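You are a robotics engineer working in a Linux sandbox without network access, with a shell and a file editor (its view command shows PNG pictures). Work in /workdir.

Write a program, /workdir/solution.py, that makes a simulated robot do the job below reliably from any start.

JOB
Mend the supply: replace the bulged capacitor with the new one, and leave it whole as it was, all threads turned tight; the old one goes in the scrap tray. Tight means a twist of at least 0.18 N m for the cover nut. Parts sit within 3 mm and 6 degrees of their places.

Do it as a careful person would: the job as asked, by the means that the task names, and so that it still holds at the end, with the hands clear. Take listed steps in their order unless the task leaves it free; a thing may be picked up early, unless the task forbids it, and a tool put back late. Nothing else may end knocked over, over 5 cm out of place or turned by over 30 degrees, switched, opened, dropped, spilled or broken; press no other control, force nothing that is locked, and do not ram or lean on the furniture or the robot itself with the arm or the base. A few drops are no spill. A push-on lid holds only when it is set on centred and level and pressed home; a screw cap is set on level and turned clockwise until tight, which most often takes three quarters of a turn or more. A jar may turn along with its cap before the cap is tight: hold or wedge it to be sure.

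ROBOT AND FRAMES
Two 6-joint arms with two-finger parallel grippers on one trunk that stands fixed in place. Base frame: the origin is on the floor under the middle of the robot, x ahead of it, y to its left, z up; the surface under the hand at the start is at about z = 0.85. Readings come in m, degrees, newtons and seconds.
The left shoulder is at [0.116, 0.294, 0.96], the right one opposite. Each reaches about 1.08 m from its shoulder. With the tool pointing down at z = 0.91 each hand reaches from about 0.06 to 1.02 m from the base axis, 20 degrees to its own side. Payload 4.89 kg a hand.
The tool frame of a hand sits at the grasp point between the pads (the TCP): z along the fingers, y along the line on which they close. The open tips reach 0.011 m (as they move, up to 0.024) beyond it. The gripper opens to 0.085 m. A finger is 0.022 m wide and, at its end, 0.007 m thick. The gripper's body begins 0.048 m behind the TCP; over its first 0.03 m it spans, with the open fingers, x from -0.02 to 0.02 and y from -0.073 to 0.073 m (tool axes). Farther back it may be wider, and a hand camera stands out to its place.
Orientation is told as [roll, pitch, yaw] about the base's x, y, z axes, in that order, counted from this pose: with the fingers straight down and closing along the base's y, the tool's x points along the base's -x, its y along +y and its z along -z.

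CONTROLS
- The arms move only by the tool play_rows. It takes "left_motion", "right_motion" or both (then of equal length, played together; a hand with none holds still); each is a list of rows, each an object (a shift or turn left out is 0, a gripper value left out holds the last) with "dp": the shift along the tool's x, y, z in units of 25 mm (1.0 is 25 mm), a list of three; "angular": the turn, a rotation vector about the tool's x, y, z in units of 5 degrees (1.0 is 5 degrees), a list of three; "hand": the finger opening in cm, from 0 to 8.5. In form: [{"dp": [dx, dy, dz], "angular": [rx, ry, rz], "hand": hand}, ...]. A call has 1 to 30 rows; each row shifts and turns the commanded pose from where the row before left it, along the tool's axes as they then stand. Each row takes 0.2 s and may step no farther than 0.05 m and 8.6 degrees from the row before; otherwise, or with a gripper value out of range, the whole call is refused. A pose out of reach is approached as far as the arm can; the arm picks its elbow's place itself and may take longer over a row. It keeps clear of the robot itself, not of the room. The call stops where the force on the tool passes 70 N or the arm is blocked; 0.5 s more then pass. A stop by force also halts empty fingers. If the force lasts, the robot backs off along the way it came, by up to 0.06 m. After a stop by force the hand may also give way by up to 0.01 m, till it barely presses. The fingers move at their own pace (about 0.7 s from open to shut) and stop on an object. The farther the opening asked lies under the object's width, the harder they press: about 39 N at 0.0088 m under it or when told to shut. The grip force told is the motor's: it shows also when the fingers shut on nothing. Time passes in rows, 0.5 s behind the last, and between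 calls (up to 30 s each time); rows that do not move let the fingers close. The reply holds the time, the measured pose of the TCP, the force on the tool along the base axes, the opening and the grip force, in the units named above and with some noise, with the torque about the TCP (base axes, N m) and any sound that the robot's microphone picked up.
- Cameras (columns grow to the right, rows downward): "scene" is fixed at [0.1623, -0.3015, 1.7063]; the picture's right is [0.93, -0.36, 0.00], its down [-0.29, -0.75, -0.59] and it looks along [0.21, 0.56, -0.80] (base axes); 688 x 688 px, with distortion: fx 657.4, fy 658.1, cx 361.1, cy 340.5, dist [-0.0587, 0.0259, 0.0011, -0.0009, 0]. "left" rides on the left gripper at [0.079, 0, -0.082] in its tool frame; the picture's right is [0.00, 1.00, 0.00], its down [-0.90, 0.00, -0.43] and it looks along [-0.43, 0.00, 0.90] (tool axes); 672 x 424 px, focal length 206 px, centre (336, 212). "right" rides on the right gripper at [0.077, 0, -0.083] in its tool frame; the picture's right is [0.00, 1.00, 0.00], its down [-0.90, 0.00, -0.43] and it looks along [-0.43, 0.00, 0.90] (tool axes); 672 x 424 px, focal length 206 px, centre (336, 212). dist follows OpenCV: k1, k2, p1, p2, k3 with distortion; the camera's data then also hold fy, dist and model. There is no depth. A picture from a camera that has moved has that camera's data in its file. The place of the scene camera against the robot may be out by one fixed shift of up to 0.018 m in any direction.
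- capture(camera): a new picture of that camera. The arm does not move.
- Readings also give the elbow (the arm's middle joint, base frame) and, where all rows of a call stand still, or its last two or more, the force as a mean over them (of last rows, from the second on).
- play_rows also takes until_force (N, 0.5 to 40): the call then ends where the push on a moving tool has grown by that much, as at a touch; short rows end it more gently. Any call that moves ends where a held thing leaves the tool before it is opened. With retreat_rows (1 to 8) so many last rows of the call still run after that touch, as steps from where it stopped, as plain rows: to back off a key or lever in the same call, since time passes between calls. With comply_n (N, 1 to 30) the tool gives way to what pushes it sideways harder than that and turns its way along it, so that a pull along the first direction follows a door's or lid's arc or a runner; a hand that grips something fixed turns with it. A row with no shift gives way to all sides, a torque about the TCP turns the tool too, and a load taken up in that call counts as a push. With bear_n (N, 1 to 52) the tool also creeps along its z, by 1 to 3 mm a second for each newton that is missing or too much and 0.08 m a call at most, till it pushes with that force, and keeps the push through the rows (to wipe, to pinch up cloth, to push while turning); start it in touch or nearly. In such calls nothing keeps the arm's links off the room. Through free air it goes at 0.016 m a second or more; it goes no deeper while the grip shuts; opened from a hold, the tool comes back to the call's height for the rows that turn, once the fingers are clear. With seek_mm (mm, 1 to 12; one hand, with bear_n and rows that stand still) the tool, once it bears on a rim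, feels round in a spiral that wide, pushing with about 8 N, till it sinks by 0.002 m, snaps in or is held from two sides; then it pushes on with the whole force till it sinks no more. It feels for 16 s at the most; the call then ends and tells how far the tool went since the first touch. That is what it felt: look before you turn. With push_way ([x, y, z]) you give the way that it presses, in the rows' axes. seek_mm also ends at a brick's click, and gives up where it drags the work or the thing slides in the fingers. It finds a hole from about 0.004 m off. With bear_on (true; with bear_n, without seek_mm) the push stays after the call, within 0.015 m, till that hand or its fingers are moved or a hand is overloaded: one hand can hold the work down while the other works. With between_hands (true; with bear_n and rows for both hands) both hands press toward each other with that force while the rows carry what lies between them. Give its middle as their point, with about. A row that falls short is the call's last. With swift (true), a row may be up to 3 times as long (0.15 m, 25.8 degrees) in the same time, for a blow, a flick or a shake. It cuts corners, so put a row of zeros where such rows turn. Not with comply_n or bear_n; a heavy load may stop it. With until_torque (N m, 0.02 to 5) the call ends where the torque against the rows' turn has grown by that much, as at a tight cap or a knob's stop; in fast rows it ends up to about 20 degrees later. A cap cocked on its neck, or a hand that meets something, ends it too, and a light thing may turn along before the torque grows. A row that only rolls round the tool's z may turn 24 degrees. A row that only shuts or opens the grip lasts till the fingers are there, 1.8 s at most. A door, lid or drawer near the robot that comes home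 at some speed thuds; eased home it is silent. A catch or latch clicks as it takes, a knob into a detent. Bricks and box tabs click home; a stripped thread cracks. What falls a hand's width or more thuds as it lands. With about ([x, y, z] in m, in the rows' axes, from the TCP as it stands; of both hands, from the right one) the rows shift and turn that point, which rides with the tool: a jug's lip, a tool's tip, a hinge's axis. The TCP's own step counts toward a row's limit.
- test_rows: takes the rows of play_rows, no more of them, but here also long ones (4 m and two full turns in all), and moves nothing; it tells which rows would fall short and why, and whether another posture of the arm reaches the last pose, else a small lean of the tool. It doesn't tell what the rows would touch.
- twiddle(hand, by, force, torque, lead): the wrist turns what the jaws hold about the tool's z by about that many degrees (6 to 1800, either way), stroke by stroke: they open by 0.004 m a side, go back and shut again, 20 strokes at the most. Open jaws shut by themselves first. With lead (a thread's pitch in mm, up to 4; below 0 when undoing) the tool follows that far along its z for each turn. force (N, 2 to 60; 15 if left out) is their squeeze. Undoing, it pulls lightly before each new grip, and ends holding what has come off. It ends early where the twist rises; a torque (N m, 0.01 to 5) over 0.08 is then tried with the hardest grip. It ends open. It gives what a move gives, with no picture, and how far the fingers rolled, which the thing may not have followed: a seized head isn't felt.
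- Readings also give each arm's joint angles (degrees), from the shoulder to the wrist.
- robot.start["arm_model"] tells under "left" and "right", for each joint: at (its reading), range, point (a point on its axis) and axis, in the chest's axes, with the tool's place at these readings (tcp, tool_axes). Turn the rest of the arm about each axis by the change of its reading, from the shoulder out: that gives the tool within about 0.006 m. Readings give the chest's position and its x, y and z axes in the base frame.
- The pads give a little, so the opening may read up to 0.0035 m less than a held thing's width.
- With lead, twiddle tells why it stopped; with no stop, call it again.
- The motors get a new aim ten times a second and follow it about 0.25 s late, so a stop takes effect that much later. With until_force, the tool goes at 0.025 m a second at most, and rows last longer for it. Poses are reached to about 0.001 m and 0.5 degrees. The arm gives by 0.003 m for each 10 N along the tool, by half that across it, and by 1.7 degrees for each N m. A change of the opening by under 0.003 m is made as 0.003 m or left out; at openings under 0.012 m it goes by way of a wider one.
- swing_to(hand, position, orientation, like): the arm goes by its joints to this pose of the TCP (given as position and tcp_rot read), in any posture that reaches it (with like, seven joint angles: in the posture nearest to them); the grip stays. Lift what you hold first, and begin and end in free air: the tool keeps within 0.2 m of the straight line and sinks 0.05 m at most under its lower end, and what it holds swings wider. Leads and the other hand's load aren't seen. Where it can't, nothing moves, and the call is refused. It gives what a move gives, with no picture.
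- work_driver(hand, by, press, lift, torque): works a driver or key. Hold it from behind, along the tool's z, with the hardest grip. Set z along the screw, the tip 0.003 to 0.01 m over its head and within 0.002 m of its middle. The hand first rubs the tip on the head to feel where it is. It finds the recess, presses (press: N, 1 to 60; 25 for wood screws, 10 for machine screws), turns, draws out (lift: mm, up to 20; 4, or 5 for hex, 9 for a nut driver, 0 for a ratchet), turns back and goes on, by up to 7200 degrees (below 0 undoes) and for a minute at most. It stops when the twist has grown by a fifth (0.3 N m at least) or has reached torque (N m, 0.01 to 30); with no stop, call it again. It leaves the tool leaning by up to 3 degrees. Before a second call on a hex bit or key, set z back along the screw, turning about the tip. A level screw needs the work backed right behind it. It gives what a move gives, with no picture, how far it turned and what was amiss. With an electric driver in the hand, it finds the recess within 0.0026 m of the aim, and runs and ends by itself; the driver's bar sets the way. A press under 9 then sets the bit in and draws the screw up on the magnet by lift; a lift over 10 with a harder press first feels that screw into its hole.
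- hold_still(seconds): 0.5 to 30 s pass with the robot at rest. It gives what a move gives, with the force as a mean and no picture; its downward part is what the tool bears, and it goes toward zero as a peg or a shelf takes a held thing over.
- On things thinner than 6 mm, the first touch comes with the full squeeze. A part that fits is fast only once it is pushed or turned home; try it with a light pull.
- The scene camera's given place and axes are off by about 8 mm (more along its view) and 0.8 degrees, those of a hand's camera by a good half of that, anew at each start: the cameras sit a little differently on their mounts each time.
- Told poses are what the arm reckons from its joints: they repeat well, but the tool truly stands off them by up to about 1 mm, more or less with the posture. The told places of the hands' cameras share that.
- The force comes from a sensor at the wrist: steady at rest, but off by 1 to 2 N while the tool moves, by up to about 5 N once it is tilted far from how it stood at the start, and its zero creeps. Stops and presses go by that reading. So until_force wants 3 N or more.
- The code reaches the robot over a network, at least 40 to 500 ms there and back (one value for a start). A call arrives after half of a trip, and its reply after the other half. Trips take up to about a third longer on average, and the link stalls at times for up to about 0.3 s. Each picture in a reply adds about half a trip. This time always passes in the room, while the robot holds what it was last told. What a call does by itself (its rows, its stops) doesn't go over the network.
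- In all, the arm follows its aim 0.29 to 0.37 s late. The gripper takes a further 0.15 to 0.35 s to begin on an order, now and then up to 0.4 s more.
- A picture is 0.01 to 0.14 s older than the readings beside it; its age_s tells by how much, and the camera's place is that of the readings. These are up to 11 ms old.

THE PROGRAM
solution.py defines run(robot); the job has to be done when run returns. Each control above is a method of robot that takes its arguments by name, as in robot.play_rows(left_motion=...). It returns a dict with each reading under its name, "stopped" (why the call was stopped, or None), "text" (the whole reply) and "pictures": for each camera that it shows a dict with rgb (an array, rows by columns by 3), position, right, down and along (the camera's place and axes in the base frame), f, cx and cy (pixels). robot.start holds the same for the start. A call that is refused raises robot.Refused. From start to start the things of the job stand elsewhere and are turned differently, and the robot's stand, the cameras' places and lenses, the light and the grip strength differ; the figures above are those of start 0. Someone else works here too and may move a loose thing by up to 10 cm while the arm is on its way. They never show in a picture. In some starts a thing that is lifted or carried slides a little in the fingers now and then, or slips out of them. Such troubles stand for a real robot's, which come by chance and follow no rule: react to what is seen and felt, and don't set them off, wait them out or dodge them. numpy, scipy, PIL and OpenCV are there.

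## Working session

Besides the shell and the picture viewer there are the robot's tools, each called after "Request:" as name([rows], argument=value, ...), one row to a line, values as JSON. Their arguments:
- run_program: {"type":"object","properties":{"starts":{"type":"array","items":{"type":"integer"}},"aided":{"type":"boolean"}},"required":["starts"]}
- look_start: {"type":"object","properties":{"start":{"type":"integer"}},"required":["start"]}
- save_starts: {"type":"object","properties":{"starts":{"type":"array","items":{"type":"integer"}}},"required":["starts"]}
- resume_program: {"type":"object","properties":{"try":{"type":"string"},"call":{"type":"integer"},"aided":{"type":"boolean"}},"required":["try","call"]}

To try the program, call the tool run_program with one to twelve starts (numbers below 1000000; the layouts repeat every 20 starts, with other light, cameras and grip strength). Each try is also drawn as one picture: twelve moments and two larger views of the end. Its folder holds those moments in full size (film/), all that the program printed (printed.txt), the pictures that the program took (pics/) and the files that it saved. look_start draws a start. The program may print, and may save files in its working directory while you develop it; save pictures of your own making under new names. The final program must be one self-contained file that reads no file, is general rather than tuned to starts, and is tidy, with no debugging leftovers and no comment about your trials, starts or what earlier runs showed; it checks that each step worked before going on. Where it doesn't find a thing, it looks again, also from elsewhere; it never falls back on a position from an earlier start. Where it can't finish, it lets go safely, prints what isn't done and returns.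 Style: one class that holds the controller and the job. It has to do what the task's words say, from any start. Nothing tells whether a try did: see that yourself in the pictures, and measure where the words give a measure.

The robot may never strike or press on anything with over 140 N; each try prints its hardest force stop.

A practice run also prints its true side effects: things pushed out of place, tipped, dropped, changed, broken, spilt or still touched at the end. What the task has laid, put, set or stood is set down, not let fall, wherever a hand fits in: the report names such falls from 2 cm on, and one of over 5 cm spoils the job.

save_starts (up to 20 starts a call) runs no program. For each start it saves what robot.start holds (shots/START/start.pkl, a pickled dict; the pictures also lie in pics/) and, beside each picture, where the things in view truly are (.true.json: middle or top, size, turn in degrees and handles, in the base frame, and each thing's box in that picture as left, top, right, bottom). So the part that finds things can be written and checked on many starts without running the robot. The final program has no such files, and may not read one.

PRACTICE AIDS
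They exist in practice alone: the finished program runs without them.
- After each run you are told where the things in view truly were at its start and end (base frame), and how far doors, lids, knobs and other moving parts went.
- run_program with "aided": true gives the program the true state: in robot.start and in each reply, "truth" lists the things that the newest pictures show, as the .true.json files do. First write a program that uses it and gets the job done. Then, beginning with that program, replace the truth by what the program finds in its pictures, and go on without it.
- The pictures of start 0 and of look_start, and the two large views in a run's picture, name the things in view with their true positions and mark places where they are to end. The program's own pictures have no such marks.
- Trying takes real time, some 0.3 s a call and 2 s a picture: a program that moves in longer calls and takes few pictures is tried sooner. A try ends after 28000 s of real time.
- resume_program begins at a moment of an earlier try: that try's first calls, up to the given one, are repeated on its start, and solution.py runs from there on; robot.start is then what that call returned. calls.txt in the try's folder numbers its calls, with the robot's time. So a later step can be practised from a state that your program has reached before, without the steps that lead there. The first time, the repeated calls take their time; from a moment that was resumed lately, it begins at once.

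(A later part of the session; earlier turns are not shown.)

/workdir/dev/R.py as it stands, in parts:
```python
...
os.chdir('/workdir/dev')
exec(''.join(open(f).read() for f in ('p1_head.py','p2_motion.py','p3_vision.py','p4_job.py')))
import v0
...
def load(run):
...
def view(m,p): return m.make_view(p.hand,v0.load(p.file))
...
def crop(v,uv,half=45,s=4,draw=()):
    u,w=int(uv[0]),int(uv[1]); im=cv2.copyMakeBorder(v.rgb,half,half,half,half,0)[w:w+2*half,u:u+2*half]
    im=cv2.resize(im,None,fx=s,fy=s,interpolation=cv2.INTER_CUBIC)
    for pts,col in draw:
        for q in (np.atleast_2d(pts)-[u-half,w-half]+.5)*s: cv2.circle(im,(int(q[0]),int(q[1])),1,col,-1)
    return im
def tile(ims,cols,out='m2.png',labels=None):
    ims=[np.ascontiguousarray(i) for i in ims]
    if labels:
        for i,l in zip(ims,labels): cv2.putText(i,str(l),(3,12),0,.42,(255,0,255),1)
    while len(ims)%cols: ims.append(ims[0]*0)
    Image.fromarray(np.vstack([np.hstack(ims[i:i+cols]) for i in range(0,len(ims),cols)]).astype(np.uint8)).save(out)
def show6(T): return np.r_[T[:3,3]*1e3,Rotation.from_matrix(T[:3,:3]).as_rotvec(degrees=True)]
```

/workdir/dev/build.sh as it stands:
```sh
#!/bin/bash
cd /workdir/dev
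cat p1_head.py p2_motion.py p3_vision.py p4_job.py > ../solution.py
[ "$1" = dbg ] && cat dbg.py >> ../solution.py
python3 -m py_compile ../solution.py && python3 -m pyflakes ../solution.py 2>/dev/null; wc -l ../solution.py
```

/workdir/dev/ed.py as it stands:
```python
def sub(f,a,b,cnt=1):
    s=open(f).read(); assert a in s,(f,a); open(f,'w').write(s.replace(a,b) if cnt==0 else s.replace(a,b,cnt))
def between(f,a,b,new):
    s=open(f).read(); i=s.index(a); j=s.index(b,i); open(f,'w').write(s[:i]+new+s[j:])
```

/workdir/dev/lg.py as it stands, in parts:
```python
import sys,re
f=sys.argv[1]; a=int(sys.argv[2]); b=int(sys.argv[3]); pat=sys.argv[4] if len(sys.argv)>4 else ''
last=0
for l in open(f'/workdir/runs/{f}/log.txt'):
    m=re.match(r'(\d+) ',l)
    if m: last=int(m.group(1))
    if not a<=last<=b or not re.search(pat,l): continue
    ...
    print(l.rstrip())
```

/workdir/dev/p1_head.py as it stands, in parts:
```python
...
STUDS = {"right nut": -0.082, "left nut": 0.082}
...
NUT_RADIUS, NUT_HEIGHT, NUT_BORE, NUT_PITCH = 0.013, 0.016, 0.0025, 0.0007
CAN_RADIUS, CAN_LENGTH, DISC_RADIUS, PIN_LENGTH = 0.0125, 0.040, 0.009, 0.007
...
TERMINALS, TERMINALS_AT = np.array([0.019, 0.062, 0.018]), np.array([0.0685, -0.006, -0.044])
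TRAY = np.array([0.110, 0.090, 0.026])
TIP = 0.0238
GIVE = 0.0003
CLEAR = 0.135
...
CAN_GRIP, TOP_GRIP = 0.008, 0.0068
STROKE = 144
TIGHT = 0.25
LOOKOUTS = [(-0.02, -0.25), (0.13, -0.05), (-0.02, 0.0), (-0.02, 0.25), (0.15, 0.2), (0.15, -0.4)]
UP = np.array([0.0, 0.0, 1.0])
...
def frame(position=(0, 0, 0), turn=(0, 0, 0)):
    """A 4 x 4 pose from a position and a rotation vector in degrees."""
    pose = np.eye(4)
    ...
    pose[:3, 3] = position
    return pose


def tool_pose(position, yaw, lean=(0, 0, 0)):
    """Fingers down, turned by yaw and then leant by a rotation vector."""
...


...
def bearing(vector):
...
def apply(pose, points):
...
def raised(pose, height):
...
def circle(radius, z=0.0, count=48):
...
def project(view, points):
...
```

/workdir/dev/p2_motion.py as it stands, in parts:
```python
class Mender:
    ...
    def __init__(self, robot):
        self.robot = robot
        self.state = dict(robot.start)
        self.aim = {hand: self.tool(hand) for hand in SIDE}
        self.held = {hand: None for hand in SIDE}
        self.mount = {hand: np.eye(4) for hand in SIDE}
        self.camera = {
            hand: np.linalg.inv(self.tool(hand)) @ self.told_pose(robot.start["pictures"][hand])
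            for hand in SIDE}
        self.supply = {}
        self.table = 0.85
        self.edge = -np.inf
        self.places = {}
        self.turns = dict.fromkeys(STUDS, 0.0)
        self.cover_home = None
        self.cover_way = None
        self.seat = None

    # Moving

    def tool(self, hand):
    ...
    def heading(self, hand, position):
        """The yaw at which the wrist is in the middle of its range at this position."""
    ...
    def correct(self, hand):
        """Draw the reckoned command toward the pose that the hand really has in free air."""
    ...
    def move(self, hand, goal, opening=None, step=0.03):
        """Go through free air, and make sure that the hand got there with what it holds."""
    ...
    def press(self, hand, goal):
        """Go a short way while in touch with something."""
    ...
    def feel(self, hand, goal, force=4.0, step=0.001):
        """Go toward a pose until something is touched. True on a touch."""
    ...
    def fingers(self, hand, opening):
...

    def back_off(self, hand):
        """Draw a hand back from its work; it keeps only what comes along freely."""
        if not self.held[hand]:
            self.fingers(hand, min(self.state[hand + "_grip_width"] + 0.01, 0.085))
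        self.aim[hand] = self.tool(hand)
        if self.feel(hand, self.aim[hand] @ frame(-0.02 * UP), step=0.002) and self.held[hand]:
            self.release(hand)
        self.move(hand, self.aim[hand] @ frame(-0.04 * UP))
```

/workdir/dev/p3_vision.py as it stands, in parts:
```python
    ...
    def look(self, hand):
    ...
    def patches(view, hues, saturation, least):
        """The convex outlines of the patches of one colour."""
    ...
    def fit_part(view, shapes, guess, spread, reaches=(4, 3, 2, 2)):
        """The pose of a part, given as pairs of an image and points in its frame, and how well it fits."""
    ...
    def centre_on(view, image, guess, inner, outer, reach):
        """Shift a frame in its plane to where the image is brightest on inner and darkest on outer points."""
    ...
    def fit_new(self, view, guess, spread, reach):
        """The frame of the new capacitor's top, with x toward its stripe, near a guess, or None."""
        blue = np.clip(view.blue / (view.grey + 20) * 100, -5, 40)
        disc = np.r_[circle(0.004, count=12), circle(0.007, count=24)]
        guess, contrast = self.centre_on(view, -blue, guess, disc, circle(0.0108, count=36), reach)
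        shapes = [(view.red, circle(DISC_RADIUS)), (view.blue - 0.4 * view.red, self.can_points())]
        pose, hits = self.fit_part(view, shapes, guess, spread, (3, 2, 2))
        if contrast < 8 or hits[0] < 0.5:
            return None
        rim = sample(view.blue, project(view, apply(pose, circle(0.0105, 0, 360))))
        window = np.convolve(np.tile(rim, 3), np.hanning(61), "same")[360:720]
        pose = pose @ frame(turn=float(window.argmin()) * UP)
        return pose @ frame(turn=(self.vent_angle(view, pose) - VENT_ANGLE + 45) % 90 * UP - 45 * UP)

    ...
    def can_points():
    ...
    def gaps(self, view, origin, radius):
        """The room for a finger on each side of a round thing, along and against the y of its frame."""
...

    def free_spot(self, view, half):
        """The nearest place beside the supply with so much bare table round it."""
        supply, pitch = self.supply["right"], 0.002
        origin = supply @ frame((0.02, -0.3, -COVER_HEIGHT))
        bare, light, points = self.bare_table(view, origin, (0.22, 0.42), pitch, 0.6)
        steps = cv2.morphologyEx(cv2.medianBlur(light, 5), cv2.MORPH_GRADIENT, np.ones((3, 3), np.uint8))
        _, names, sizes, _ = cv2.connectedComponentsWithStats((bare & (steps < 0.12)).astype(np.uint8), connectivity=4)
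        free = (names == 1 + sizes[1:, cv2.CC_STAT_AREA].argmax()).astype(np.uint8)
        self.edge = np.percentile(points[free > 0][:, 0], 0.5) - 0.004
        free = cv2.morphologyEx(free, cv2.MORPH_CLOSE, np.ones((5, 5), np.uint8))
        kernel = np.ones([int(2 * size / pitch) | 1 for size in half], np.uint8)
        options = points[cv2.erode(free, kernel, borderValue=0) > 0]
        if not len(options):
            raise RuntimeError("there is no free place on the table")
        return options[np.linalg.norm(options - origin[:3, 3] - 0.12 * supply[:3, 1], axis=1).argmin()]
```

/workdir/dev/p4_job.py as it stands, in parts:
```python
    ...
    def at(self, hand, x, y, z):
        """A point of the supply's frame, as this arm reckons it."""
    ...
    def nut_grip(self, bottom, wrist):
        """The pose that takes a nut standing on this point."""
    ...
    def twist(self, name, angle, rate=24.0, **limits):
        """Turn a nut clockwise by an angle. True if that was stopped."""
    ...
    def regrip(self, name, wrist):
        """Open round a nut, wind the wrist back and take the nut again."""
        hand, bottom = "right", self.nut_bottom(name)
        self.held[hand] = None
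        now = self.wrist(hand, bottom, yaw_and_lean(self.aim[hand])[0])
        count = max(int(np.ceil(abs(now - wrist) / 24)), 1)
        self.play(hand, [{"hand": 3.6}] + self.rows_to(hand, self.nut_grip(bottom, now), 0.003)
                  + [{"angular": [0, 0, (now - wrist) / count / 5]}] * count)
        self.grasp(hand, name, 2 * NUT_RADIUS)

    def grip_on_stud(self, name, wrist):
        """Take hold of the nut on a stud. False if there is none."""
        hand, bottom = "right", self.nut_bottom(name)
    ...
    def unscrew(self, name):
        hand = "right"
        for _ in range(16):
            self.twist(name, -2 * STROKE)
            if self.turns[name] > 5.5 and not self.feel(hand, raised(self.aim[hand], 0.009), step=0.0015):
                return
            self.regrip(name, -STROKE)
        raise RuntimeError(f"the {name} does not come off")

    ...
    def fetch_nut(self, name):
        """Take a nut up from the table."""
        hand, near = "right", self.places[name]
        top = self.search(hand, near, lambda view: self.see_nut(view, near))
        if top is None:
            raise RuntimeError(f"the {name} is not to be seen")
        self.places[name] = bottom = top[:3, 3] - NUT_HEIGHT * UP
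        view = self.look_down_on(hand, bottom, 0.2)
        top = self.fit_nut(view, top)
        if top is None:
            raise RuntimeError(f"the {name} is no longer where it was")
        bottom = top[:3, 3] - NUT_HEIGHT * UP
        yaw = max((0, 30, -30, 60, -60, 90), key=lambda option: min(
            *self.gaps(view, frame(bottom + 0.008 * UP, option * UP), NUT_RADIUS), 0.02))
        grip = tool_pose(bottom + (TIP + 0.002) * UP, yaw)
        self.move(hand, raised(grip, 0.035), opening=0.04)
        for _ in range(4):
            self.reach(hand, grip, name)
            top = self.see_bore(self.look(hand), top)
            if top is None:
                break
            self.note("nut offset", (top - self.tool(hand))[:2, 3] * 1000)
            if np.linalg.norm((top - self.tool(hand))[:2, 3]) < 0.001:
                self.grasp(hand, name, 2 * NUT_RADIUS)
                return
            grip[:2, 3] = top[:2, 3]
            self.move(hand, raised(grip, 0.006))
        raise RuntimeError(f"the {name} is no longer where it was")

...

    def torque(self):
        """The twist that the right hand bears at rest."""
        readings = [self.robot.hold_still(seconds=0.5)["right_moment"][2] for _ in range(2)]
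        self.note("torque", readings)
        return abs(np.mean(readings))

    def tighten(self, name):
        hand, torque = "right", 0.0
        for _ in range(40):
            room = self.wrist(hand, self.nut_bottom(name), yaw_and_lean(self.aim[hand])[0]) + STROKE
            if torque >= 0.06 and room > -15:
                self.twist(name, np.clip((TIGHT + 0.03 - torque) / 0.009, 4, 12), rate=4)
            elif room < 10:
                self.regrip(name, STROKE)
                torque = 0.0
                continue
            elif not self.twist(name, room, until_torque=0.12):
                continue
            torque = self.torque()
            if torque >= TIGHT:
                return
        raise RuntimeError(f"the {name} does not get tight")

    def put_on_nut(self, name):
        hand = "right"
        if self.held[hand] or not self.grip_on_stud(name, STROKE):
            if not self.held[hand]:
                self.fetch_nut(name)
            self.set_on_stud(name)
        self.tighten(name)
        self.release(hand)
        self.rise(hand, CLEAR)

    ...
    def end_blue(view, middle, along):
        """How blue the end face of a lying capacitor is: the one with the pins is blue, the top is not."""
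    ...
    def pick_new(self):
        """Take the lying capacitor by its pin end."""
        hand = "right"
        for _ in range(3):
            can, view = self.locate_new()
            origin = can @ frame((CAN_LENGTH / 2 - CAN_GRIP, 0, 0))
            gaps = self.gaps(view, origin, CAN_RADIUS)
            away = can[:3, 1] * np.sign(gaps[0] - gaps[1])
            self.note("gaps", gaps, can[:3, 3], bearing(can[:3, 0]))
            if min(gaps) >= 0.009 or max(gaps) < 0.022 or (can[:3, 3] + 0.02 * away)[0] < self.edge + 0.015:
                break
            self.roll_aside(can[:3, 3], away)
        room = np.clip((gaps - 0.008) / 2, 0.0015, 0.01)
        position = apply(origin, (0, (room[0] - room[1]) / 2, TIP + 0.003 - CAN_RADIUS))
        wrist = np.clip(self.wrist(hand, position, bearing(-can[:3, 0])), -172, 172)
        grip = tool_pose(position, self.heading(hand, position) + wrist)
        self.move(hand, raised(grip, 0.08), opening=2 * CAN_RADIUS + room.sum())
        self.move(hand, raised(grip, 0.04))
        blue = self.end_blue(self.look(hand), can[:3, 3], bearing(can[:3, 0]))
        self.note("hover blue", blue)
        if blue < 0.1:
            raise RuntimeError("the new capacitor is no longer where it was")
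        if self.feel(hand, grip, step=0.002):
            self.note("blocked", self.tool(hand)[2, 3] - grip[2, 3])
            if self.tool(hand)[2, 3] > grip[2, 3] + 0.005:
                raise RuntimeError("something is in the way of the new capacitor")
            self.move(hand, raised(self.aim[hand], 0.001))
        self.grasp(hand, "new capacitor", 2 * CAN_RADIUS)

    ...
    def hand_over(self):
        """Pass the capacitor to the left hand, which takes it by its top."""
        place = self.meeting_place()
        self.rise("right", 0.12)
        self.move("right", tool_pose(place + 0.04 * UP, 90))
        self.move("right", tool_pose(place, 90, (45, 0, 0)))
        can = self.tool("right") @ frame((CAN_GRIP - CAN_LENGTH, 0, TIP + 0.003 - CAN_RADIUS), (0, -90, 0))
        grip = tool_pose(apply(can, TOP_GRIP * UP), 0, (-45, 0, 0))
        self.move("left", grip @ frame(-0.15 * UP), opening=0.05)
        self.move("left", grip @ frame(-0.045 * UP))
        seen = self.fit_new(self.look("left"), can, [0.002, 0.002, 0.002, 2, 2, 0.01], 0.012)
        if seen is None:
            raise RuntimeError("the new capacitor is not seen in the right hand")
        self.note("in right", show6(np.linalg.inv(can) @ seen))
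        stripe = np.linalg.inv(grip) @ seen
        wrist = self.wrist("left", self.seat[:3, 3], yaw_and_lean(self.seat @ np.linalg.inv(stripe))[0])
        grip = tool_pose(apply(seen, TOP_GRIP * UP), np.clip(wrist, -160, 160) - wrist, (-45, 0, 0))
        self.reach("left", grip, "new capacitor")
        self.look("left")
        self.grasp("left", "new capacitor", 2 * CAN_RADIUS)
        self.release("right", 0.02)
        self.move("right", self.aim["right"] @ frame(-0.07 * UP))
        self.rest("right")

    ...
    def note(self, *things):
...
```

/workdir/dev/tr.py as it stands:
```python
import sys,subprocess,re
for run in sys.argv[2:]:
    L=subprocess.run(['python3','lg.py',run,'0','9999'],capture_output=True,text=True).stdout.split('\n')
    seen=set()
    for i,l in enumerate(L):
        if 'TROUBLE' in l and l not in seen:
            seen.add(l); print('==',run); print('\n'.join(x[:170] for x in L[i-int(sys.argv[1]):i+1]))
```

```bash
cd /workdir/dev; python3 tr.py 14 023_start25 | head -20 | cut -c1-150; python3 tr.py 12 023_start40 | head -14| cut -c1-150; python3 tr.py 14 023_start26 | head -16| cut -c1-150
```

```text
== 023_start25
154 PIC right attempt>plug_in_new>pick_new>locate_new>look_down_on>look
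155 r travel>move p 667.5 -284.7 985.9 r[-0.2 -0.2 12.9] F[-0.2 0.5 0.0] M[-0.07 -0.07 -0.02] w0.0853
156 PIC right attempt>plug_in_new>pick_new>locate_new>look_down_on>look
157 r travel>move p 615.1 -50.1 985.4 r[0.1 0.0 12.3] F[-0.4 0.4 0.0] M[-0.06 -0.11 -0.03] w0.0853
158 PIC right attempt>plug_in_new>pick_new>locate_new>look_down_on>look
NOTE blue [ 0.2731 -0.0785]
NOTE across -0.0104 0.0114
NOTE gaps [0.0315 0.0325] [ 0.5667 -0.1844  0.8634] -77.1957
159 r pick_new>move p 570.1 -196.1 958.8 r[-0.1 -0.2 102.8] F[-0.5 0.5 -0.3] M[-0.09 -0.09 -0.03] w0.0452
160 r pick_new>move p 568.9 -195.7 917.9 r[0.0 -0.1 102.8] F[-0.4 0.3 0.1] M[-0.06 -0.07 -0.02] w0.0452
161 PIC right attempt>plug_in_new>pick_new>look
NOTE hover blue 0.31482565
162 r pick_new>feel {force=4.0} p 568.9 -195.8 901.5 r[-0.2 -0.1 102.8] F[-1.7 0.3 0.1] M[-0.05 -0.11 -0.02] w0.0447 STOP 12 the force on the tool cha
NOTE blocked 0.0238
NOTE TROUBLE something is in the way of the new capacitor
== 023_start40
171 l hand_over>move p 365.3 -36.7 1051.7 r[-44.7 0.0 0.0] F[2.0 -0.4 -0.3] M[0.01 0.28 -0.14] w0.0504
172 l hand_over>move p 366.4 -110.9 978.6 r[-45.0 0.0 0.0] F[2.3 -0.5 0.2] M[0.06 0.28 -0.14] w0.0504
173 PIC left attempt>plug_in_new>hand_over>look
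NOTE in right [-0.42  0.89  0.08 -0.74  0.3  89.84]
174 l reach>feel {force=4.0} p 365.6 -143.4 947.8 r[-45.0 0.0 0.0] F[2.0 -0.3 0.2] M[0.02 0.28 -0.11] w0.0504
175 PIC left attempt>plug_in_new>hand_over>look
176 l grasp>fingers p 365.3 -143.0 947.7 r[-45.0 0.0 0.0] F[2.4 -0.2 0.1] M[0.24 0.24 -0.26] w0.0247
177 r release>fingers p 366.7 -180.8 930.1 r[-0.1 -44.9 89.8] F[-0.7 -0.1 0.6] M[-0.1 -0.06 -0.11] w0.0451
178 r hand_over>move p 366.2 -230.2 979.8 r[-0.1 -44.9 89.8] F[-1.1 0.0 0.3] M[-0.09 -0.08 -0.15] w0.0451
179 r rise>move p 366.1 -230.2 1029.9 r[-0.1 -44.8 89.8] F[-0.9 -0.3 0.1] M[-0.01 -0.08 -0.12] w0.0451
180 r rest>move p 451.0 -479.3 1149.9 r[0.2 0.0 0.2] F[-0.1 0.5 -0.2] M[-0.05 0.0 0.0] w0.0451
181 PIC left attempt>plug_in_new>held_new>look
NOTE TROUBLE the new capacitor is not seen in the left hand
== 023_start26
91 r unscrew>regrip p 318.1 141.9 948.4 r[-0.3 0.0 -91.1] F[0.1 -0.7 -0.5] M[0.09 0.04 -0.02] w0.0364
92 r grasp>fingers p 317.2 141.9 948.3 r[-0.4 0.0 -91.4] F[-3.1 -0.7 0.7] M[0.07 0.02 0.0] w0.026
93 r unscrew>twist p 316.9 142.1 949.1 r[-0.2 -0.1 -163.2] F[-4.4 -1.8 3.5] M[0.1 0.01 -0.04] w0.026
94 r unscrew>regrip p 317.9 141.7 948.7 r[-0.2 0.0 -91.2] F[-0.6 -0.5 -0.1] M[0.06 -0.08 0.0] w0.0364
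95 r grasp>fingers p 317.4 141.9 948.9 r[-0.3 0.0 -91.1] F[-2.9 -0.4 0.2] M[0.07 0.06 0.0] w0.0256
96 r unscrew>twist p 317.0 142.0 949.5 r[-0.3 0.1 -163.3] F[-4.6 -1.7 3.2] M[0.06 0.05 -0.03] w0.0256
97 r unscrew>feel {force=4.0} p 317.0 142.0 949.5 r[-0.3 0.1 -163.2] F[-2.6 1.9 0.0] M[0.07 0.06 0.0] w0.0256 STOP 3
98 r unscrew>regrip p 319.0 141.8 950.0 r[-0.2 -0.4 -91.4] F[-0.1 0.0 0.4] M[0.01 -0.02 -0.02] w0.0364
99 r grasp>fingers p 317.3 141.7 950.1 r[-0.4 -0.4 -91.2] F[-4.5 -0.3 0.8] M[0.02 0.12 -0.03] w0.0256
100 r unscrew>twist p 317.2 141.9 950.5 r[0.2 -0.3 -163.2] F[-5.9 0.0 2.3] M[0.14 0.14 -0.01] w0.0256
101 r unscrew>feel {force=4.0} p 317.7 141.9 953.6 r[0.0 -0.6 -163.0] F[-1.0 1.1 0.5] M[0.13 0.16 0.0] w0.0256 STOP 5
102 r unscrew>regrip p 319.0 141.2 949.4 r[0.6 -0.2 -91.5] F[0.2 -0.1 -0.3] M[0.01 0.04 -0.03] w0.0364  thud
103 r grasp>fingers p 316.8 141.2 949.1 r[0.3 -0.2 -91.3] F[-5.1 -0.5 -0.1] M[0.08 0.05 -0.01] w0.0048
104 r grasp>fingers p 316.8 141.1 949.1 r[0.3 -0.2 -91.4] F[0.3 -0.4 -0.1] M[0.05 0.05 -0.01] w0.0384
NOTE TROUBLE the grip on the left nut failed
```

View /workdir/runs/023_start25/film.png

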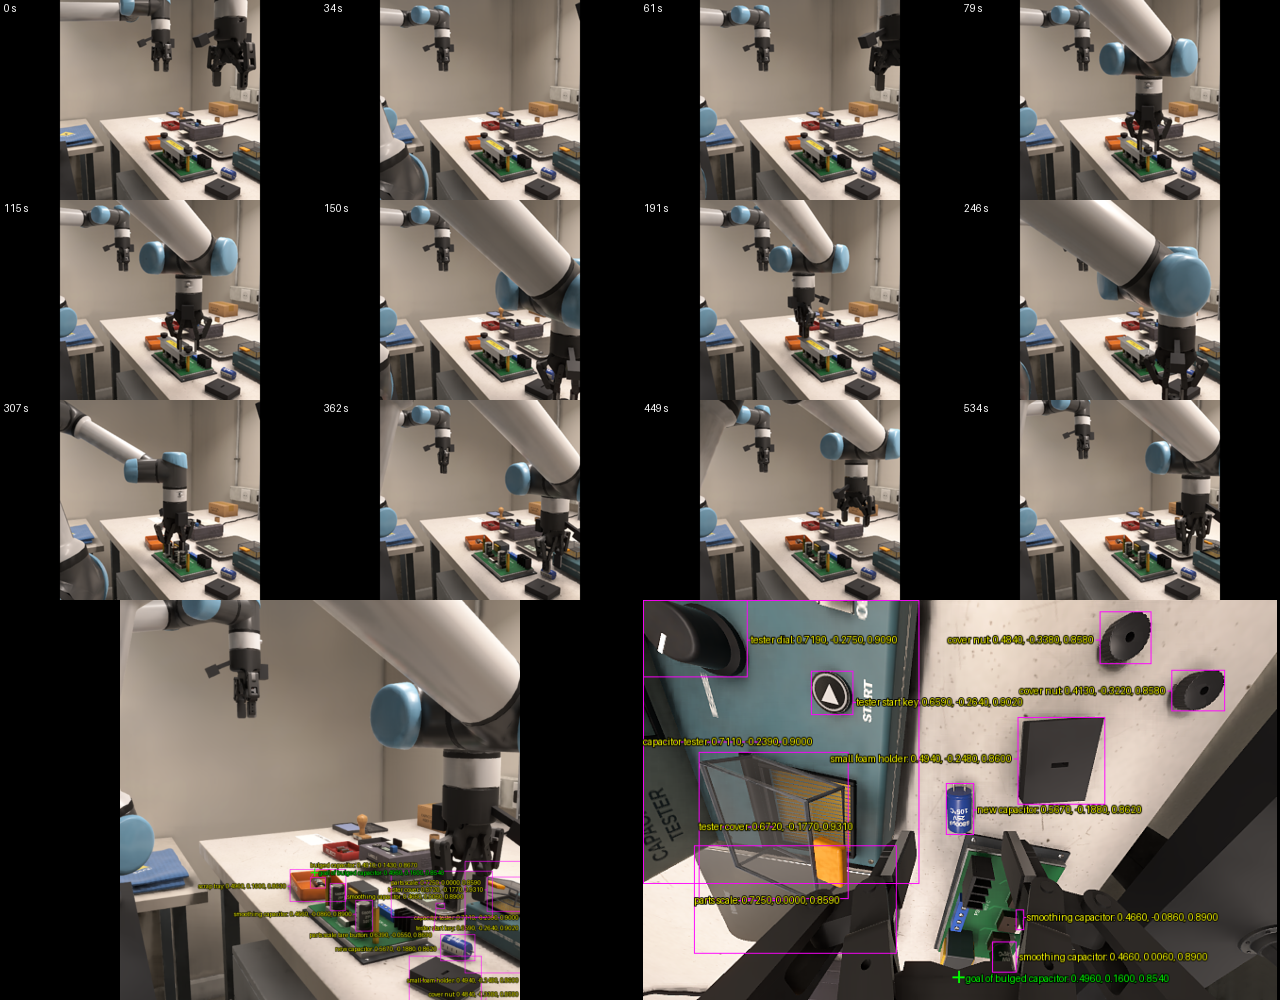

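```bash
cd /workdir/dev; python3 lg.py 023_start25 162 180 | cut -c1-130; python3 - <<'E'
from R import *
m,P=load('023_start26'); print(m.at('right',0,.082,0)*1e3)
for t in load('023_start25')[0].truth0:
    if 'tester' in t['name']: print(t['name'],t['centre'],t['size'],t['foot_top_z'])
m,P=load('023_start40')
ims=[]
for p in P:
    if 173<=p.n<=200:
        v=view(m,p); c=project(v,apply(v.tool,TOP_GRIP*UP)); ims.append(crop(v,c,60,3))
        if p.n>=181:
            guess = v.tool @ frame(TOP_GRIP * UP, (180, 0, 0))
            blue = np.clip(v.blue / (v.grey + 20) * 100, -5, 40)
            disc = np.r_[circle(0.004, count=12), circle(0.007, count=24)]
            g, contrast = m.centre_on(v, -blue, guess, disc, circle(0.0108, count=36), .008)
            shapes = [(v.red, circle(DISC_RADIUS)), (v.blue - 0.4 * v.red, m.can_points())]
            pose, hits = m.fit_part(v, shapes, g, [0.002, 0.0005, 0.002, 0.3, 2, 0.01], (3, 2, 2))
            print(p.n,contrast,hits,show6(np.linalg.inv(guess)@pose))
tile(ims[:6],3)
E
```

```text
162 r pick_new>feel {force=4.0} p 568.9 -195.8 901.5 r[-0.2 -0.1 102.8] F[-1.7 0.3 0.1] M[-0.05 -0.11 -0.02] w0.0447 STOP 12 the f
NOTE blocked 0.0238
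NOTE TROUBLE something is in the way of the new capacitor
163 l back_off>fingers p 450.6 480.3 1151.3 r[0.1 0.1 -0.3] F[0.0 0.0 0.5] M[0.0 -0.01 -0.01] w0.0476
164 l back_off>feel {force=4.0} p 450.3 480.3 1171.3 r[0.1 0.1 -0.3] F[0.1 -0.4 -0.9] M[0.07 0.0 -0.02] w0.0476
165 l back_off>move p 450.1 480.1 1211.2 r[0.1 0.1 -0.3] F[-0.1 -0.3 -0.5] M[0.03 -0.03 -0.01] w0.0476
166 r back_off>fingers p 569.3 -195.9 902.4 r[-0.1 0.3 102.7] F[-1.3 -0.1 2.3] M[-0.1 -0.23 -0.04] w0.0551
167 r back_off>feel {force=4.0} p 569.3 -196.2 921.0 r[0.2 0.3 102.8] F[-0.7 0.9 -1.1] M[-0.14 -0.12 -0.04] w0.0551
168 r back_off>move p 569.4 -196.3 961.3 r[0.1 0.3 102.8] F[-0.3 0.1 -0.5] M[-0.02 -0.08 -0.02] w0.0551
169 l rest>move p 450.4 479.4 1150.9 r[0.1 0.1 -0.3] F[-0.1 0.2 0.0] M[-0.02 -0.02 -0.02] w0.0476
170 r rise>move p 569.4 -196.2 985.9 r[0.2 0.3 102.8] F[-0.1 0.5 -0.4] M[-0.07 -0.04 -0.02] w0.0551
171 r travel>move p 643.5 -184.6 1059.4 r[0.0 0.2 0.0] F[-0.6 0.6 -0.4] M[-0.09 -0.11 -0.01] w0.0853
172 PIC right attempt>plug_in_new>pick_new>locate_new>search>look_down_on>look
173 r travel>move p 640.6 -166.3 986.8 r[0.1 -0.1 13.1] F[-0.4 0.3 0.2] M[-0.05 -0.1 -0.03] w0.0853
174 PIC right attempt>plug_in_new>pick_new>locate_new>look_down_on>look
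175 r travel>move p 667.1 -284.6 985.1 r[0.2 -0.2 13.1] F[-0.4 0.7 -0.6] M[-0.15 -0.09 0.0] w0.0853
176 PIC right attempt>plug_in_new>pick_new>locate_new>look_down_on>look
177 r travel>move p 615.5 -48.8 985.9 r[0.0 -0.1 13.1] F[-0.5 -0.5 -0.5] M[0.07 -0.1 -0.02] w0.0853
178 PIC right attempt>plug_in_new>pick_new>locate_new>look_down_on>look
NOTE blue [ 0.2707 -0.0792]
NOTE across -0.0101 0.012
NOTE gaps [0.0305 0.0325] [ 0.567  -0.1845  0.8634] -77.4713
179 r pick_new>move p 569.6 -196.5 958.5 r[0.1 -0.2 102.5] F[-0.4 0.5 -0.6] M[-0.1 -0.08 -0.01] w0.0452
180 r pick_new>move p 569.4 -196.1 917.4 r[0.2 -0.1 102.5] F[-0.5 0.5 0.5] M[-0.07 -0.1 0.0] w0.0452
[317.67 141.86 919.94]Traceback (most recent call last):
  File "<stdin>", line 4, in <module>
KeyError: 'size'
```

View /workdir/dev/m2.png

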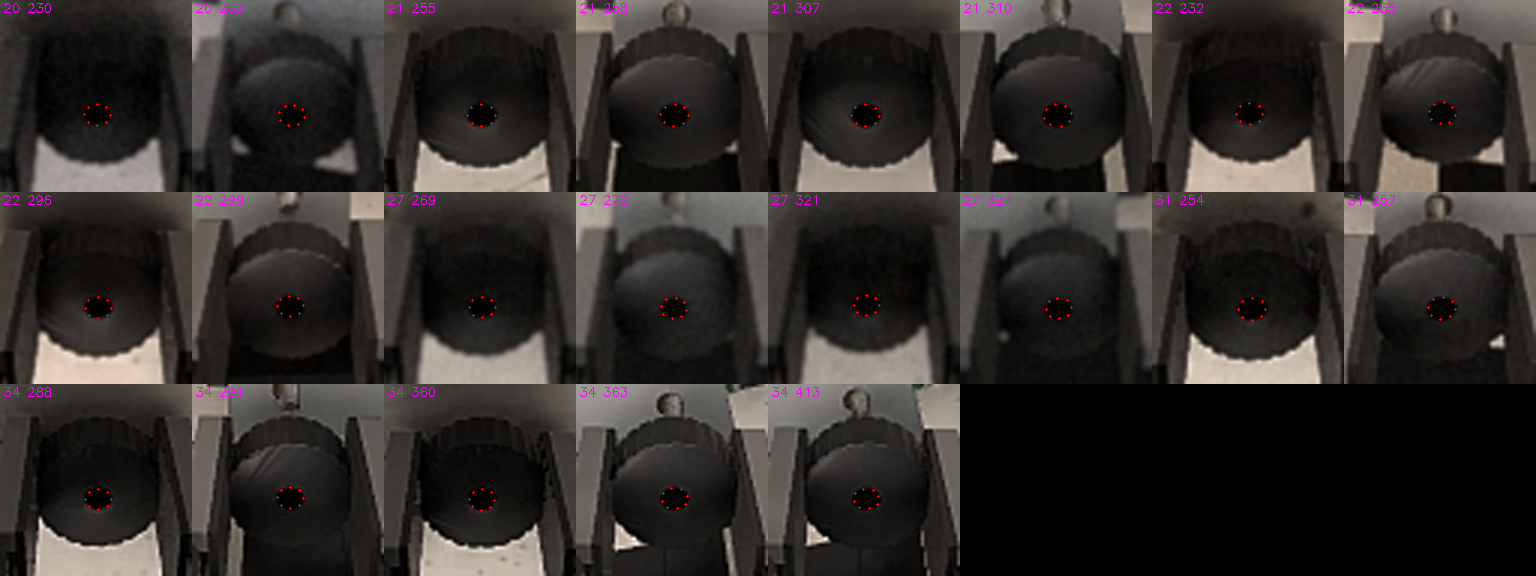

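```bash
cd /workdir/dev; python3 - <<'E'
from R import *
for t in load('023_start25')[0].truth0:
    if 'tester' in t['name']: print({k:v for k,v in t.items() if k not in('box',)})
m,P=load('023_start40')
ims=[]
for p in P:
    if 173<=p.n<=200:
        v=view(m,p); c=project(v,apply(v.tool,TOP_GRIP*UP)); ims.append(crop(v,c,60,3))
        if p.n>=181:
            guess = v.tool @ frame(TOP_GRIP * UP, (180, 0, 0))
            blue = np.clip(v.blue / (v.grey + 20) * 100, -5, 40)
            disc = np.r_[circle(0.004, count=12), circle(0.007, count=24)]
            g, contrast = m.centre_on(v, -blue, guess, disc, circle(0.0108, count=36), .008)
            shapes = [(v.red, circle(DISC_RADIUS)), (v.blue - 0.4 * v.red, m.can_points())]
            pose, hits = m.fit_part(v, shapes, g, [0.002, 0.0005, 0.002, 0.3, 2, 0.01], (3, 2, 2))
            print(p.n,contrast,hits,show6(np.linalg.inv(guess)@pose))
tile(ims[:4],4)
E
```

```text
{'name': 'tester cover', 'centre': [0.664, -0.178, 0.92], 'handles': [[0.628, -0.178, 0.923]], 'moves': 'turns', 'axis': [0.0, 1.0, 0.0], 'pivot': [0.713, -0.178, 0.904], 'now': -0.0, 'shut_open': [0.0, 100.0]}
{'name': 'tester start key', 'centre': [0.658, -0.265, 0.902], 'handles': [[0.658, -0.265, 0.903]], 'moves': 'slides', 'axis': [0.0, 0.0, -1.0], 'now': -0.0, 'shut_open': [0.0, 0.002]}
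{'name': 'tester switch', 'centre': [0.655, -0.313, 0.908], 'handles': [[0.655, -0.313, 0.91]], 'moves': 'slides', 'axis': [0.0, -1.0, 0.0], 'now': 0.0, 'shut_open': [0.0, 0.014]}
{'name': 'tester dial', 'centre': [0.718, -0.275, 0.909], 'handles': [[0.718, -0.275, 0.913]], 'moves': 'turns', 'axis': [0.0, 0.0, -1.0], 'pivot': [0.718, -0.275, 0.9], 'now': 0.0, 'shut_open': [0.0, 120.0]}
181 7.498285293579102 [1.0, 0.6521739130434783] [-0.47 -0.2  -0.92 -0.    1.48 -0.  ]
190 5.983372211456299 [1.0, 0.6260869565217392] [-0.59 -0.3  -1.11  0.05  1.49 -0.  ]
198 5.924084663391113 [1.0, 0.6173913043478261] [-0.59 -0.3  -1.09  0.05  1.45 -0.  ]
```

View /workdir/dev/m2.png

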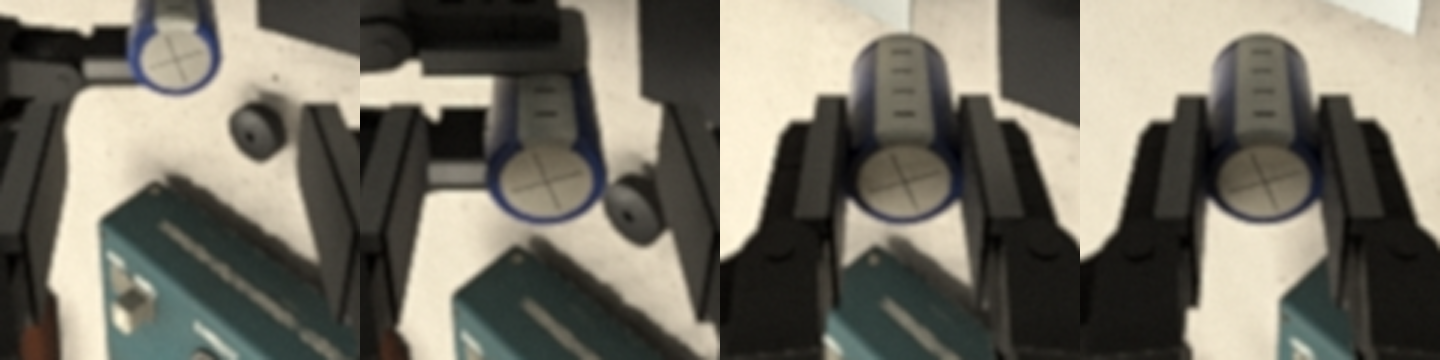

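```bash
cd /workdir/dev; cat ed.py
python3 - <<'E'
from R import *
ims=[]
for run in ['023_start25','023_start40','023_start23','023_start24','023_start26','023_start51','019_start21','019_start22','019_start27','019_start34']:
    m,P=load(run)
    p=[p for p in P if 'locate_new>look_down_on' in p.where][0]; v=view(m,p)
    hsv=cv2.cvtColor(v.rgb,cv2.COLOR_RGB2HSV)
    C=m.supply['right'][:3,3]
    pts=np.array([[C[0]+x,C[1]+y,0.90] for x in np.linspace(.175,.2,6) for y in np.linspace(-.26,-.19,12)])
    uv=project(v,pts).round().astype(int); ok=(uv[:,0]>0)&(uv[:,0]<671)&(uv[:,1]>0)&(uv[:,1]<423)
    if ok.sum()>5: print(run,np.percentile(hsv[uv[ok,1],uv[ok,0]],[25,50,75],axis=0).T.ravel())
    im=v.rgb.copy()
    for h in m.patches(v,(80,103),55,300): cv2.polylines(im,[h.astype(np.int32)],True,(255,0,0),2)
    ims.append(cv2.resize(im,None,fx=.5,fy=.5,interpolation=cv2.INTER_AREA))
tile(ims,4)
E
```

```text
def sub(f,a,b,cnt=1):
    s=open(f).read(); assert a in s,(f,a); open(f,'w').write(s.replace(a,b) if cnt==0 else s.replace(a,b,cnt))
def between(f,a,b,new):
    s=open(f).read(); i=s.index(a); j=s.index(b,i); open(f,'w').write(s[:i]+new+s[j:])
023_start25 [ 73.75  84.5   88.    21.    27.    33.   125.   131.   136.  ]
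023_start23 [ 99.   100.   103.5   27.5   55.    70.25  21.75  90.5   99.  ]
023_start26 [ 89.25  93.    94.    37.5   55.    60.   110.5  122.   127.  ]
023_start51 [ 90.    92.    93.    47.75  58.5   65.25  96.75 102.   105.  ]
019_start21 [84.5 90.  90.  42.  49.5 56.5 86.  90.  92. ]
019_start22 [ 83.    88.    90.25  32.    37.5   45.5  108.75 115.   117.  ]
019_start27 [90.   93.   94.   38.   59.   66.   84.75 90.   93.25]
019_start34 [ 89.5   92.    93.    40.    48.    53.25  93.    99.   101.  ]
```

View /workdir/dev/m2.png

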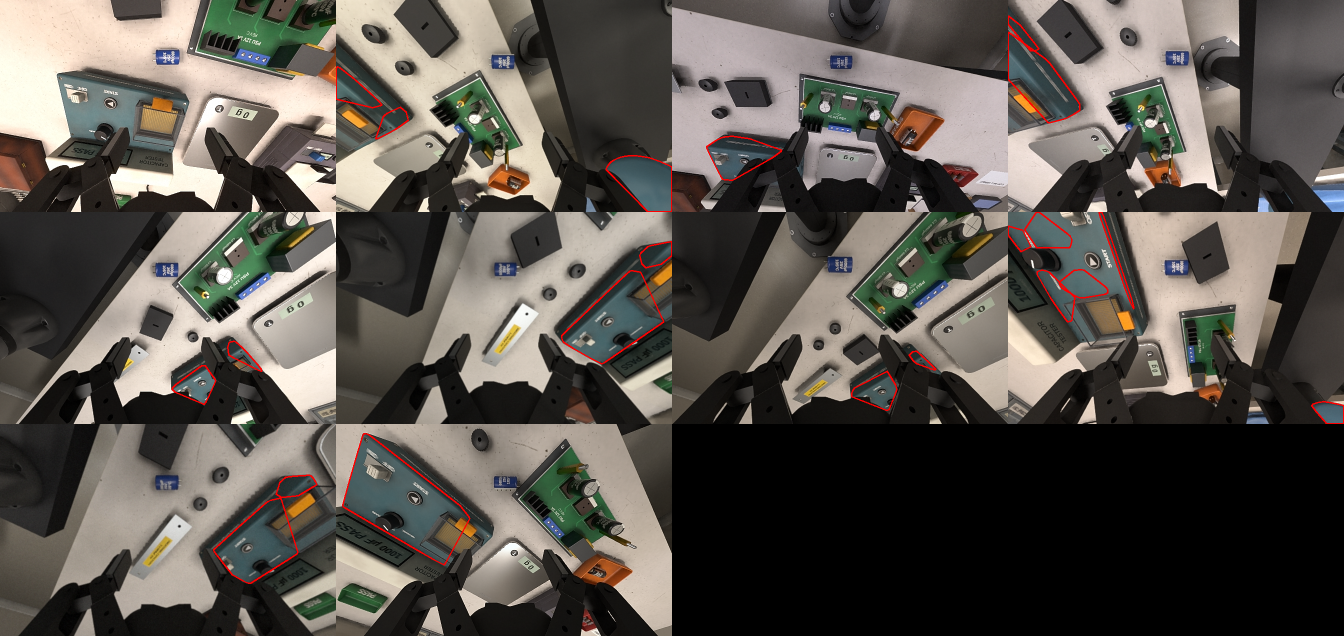

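```bash
cd /workdir/dev; python3 - <<'E'
from ed import *
sub('p3_vision.py','contrast < 8 or hits[0] < 0.5','contrast < 2 or hits[0] < 0.5')
sub('p3_vision.py','''        kernel = np.ones([int(2 * size / pitch) | 1 for size in half], np.uint8)
''','''        bulky = cv2.morphologyEx(1 - free, cv2.MORPH_OPEN, cv2.getStructuringElement(cv2.MORPH_ELLIPSE, (41, 41)))
        behind = apply(np.linalg.inv(supply), points)[..., 0] > PLATE[1] + 0.04
        self.tall = np.r_[points[(bulky > 0) & behind],
                          apply(supply, [(0, y, 0) for y in np.linspace(*STUDS.values(), 20)])]
        kernel = np.ones([int(2 * size / pitch) | 1 for size in half], np.uint8)
''')
sub('p3_vision.py','''    def free_spot(self''','''    def crowding(self, origin):
        """How far tall things reach into the gripper's span, along and against the y of a frame."""
        local = apply(np.linalg.inv(origin), self.tall)
        beside = local[np.abs(local[:, 0]) < 0.03, 1]
        return np.array([KNUCKLE - min(np.abs(beside[beside * sign > 0]), default=KNUCKLE) for sign in (1, -1)]).clip(0)

    def free_spot(self''')
sub('p1_head.py','TRAY = np','PLATE = (-0.035, 0.08)\nTRAY = np')
sub('p1_head.py','TIP = 0.0238','TIP, FINGER, KNUCKLE = 0.0238, 0.007, 0.08')
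sub('p1_head.py','TIGHT = 0.25','TIGHT = 0.27')
sub('p2_motion.py','''        self.places = {}
''','''        self.tall = None
        self.places = {}
''')
sub('p2_motion.py','''        self.seat = None
''','''        self.seat = None
        self.can_depth = None
''')
between('p2_motion.py','    def back_off(','        if self.feel(hand, self.aim[hand] @ frame(-0.02','''    def back_off(self, hand):
        """Draw a hand back from its work; it keeps only what comes along freely."""
        if self.tool(hand)[2, 3] > self.table + CLEAR - 0.005:
            return
        width = self.state[hand + "_grip_width"]
        if not self.held[hand] and self.state[hand + "_gripper_force"] > 5 and width > 0.003:
            self.fingers(hand, min(width + 0.008, 0.085))
        self.aim[hand] = self.tool(hand)
''')
sub('p4_job.py','''                  + [{"angular": [0, 0, (now - wrist) / count / 5]}] * count)
''','''                  + [{"angular": [0, 0, (now - wrist) / count / 5]}] * count)
        self.correct(hand)
        if np.linalg.norm((self.aim[hand] - self.nut_grip(bottom, wrist))[:3, 3]) > 0.0006:
            self.press(hand, self.nut_grip(bottom, wrist))
''')
sub('p4_job.py','''            if self.turns[name] > 5.5 and not self.feel(hand, raised(self.aim[hand], 0.009), step=0.0015):
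                return
''','''            if self.turns[name] > 5.5:
                before = self.tool(hand)[2, 3]
                self.feel(hand, raised(self.aim[hand], 0.005), 6, step=0.0015)
                if self.tool(hand)[2, 3] > before + 0.0018:
                    self.move(hand, raised(self.aim[hand], 0.01), step=0.002)
                    return
''')
between('p4_job.py','    def torque(self)','    def put_on_nut','''    def tighten(self, name):
        """Run a nut down until it is seated, and then turn it slowly from a fresh grip until it is tight."""
        seated = False
        for _ in range(24):
            if seated and self.twist(name, 60, rate=3, until_torque=TIGHT):
                self.note("tight", self.turns[name], self.state["right_moment"][2])
                return
            seated = not seated and self.twist(name, 2 * STROKE, until_torque=0.12)
            self.regrip(name, STROKE)
        raise RuntimeError(f"the {name} does not get tight")

''')
sub('p4_job.py','''        yaw = max((0, 30, -30, 60, -60, 90), key=lambda option: min(
            *self.gaps(view, frame(bottom + 0.008 * UP, option * UP), NUT_RADIUS), 0.02))
''','''        options = [frame(bottom + 0.008 * UP, yaw * UP) for yaw in (0, 30, -30, 60, -60, 90)]
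        yaw = bearing(max(options, key=lambda option: min(
            *self.gaps(view, option, NUT_RADIUS), 0.02) - self.crowding(option).max())[:3, 0])
''')
between('p4_job.py','''        room = np.clip((gaps - 0.008) / 2, 0.0015, 0.01)''','''        blue = self.end_blue(self.look(hand)''','''        lean = np.clip(-np.diff(self.crowding(origin))[0] / 0.0015, -20, 20)
        room = np.clip((gaps - 0.008) / 2, 0.0015, 0.01 if abs(lean) < 3 else 0.003)
        dip = (CAN_RADIUS + room.max() + FINGER) * np.sin(np.radians(abs(lean)))
        self.can_depth = CAN_RADIUS - max(0.003, 0.0015 + dip)
        self.note("lean", lean, self.can_depth)
        position = apply(origin @ frame(turn=(lean, 0, 0)), (0, (room[0] - room[1]) / 2, TIP - self.can_depth))
        wrist = np.clip(self.wrist(hand, position, bearing(-can[:3, 0])), -172, 172)
        grip = tool_pose(position, self.heading(hand, position) + wrist, lean * can[:3, 0])
        self.move(hand, raised(grip @ frame(-0.04 * UP), 0.07), opening=2 * CAN_RADIUS + room.sum())
        self.move(hand, grip @ frame(-0.04 * UP))
''')
sub('p4_job.py','frame((CAN_GRIP - CAN_LENGTH, 0, TIP + 0.003 - CAN_RADIUS), (0, -90, 0))','frame((CAN_GRIP - CAN_LENGTH, 0, TIP - self.can_depth), (0, -90, 0))')
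E
python3 - <<'E'
from R import *
ims=[]
for run in ['023_start25','023_start40','023_start23','023_start24','023_start26','023_start51','019_start21','019_start22','019_start27','019_start34']:
    m,P=load(run)
    p=[p for p in P if 'choose_place' in p.where][2]; v=view(m,p)
    m.free_spot(v,(.07,.125))
    C=m.supply['right'][:3,3]
    t=m.tall[:-20]; 
    can=[t for t in m.truth0 if t['name']=='new capacitor'][0]['centre']
    print(run,(t[np.abs(t[:,1]-C[1]+.2)<.08,0].min()-C[0])*1e3,[m.crowding(frame(can,a*UP)).max().round(3) for a in (0,45,90,135)])
    im=v.rgb.copy(); uv=project(v,t[::7]).round().astype(int)
    for q in uv: cv2.circle(im,tuple(int(a) for a in q),1,(255,0,0),-1)
    ims.append(cv2.resize(im,None,fx=.5,fy=.5,interpolation=cv2.INTER_AREA))
tile(ims[:8],4)
E
./build.sh dbg
```

```text
023_start25 145.44057068862148 [np.float64(0.0), np.float64(0.047), np.float64(0.036), np.float64(0.047)]
023_start40 148.1743486596649 [np.float64(0.0), np.float64(0.0), np.float64(0.0), np.float64(0.0)]
023_start23 145.7684323893913 [np.float64(0.0), np.float64(0.0), np.float64(0.005), np.float64(0.0)]
023_start24 148.1058219625167 [np.float64(0.0), np.float64(0.0), np.float64(0.0), np.float64(0.0)]
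023_start26 145.81100549971077 [np.float64(0.0), np.float64(0.0), np.float64(0.012), np.float64(0.012)]
023_start51 146.58265486972127 [np.float64(0.0), np.float64(0.0), np.float64(0.0), np.float64(0.0)]
019_start21 147.8820029568893 [np.float64(0.0), np.float64(0.0), np.float64(0.0), np.float64(0.0)]
019_start22 148.06840524845643 [np.float64(0.0), np.float64(0.013), np.float64(0.014), np.float64(0.016)]
019_start27 146.3852774810016 [np.float64(0.0), np.float64(0.0), np.float64(0.0), np.float64(0.0)]
019_start34 146.10747541607967 [np.float64(0.0), np.float64(0.012), np.float64(0.012), np.float64(0.005)]
1174 ../solution.py
```

View /workdir/dev/m2.png

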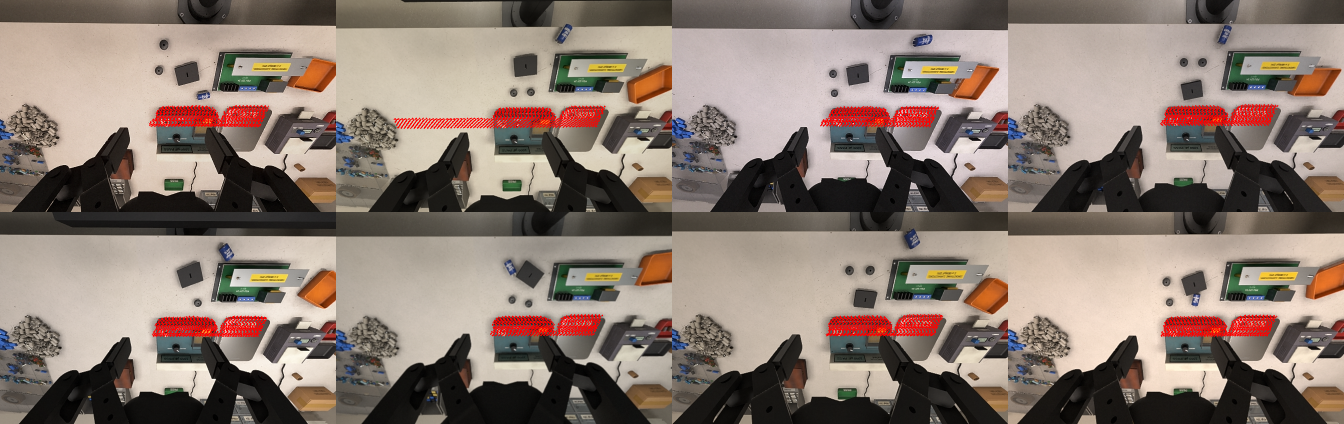

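```bash
cd /workdir/dev; python3 - <<'E'
from ed import *
between('p3_vision.py','''        behind = apply(np.linalg.inv(supply)''','''        if not len(options):''','''        bulky[apply(np.linalg.inv(supply), points)[..., 0] < PLATE[1] + 0.04] = 0
        self.tall = np.r_[points[bulky > 0], apply(supply, [(0, y, 0) for y in np.linspace(*STUDS.values(), 20)])]
        roomy = cv2.distanceTransform(1 - bulky, cv2.DIST_L2, 5) * pitch > KNUCKLE
        kernel = np.ones([int(2 * size / pitch) | 1 for size in half], np.uint8)
        options = points[(cv2.erode(free, kernel, borderValue=0) > 0) & roomy]
''')
E
./build.sh dbg
```

```text
1174 ../solution.py
```

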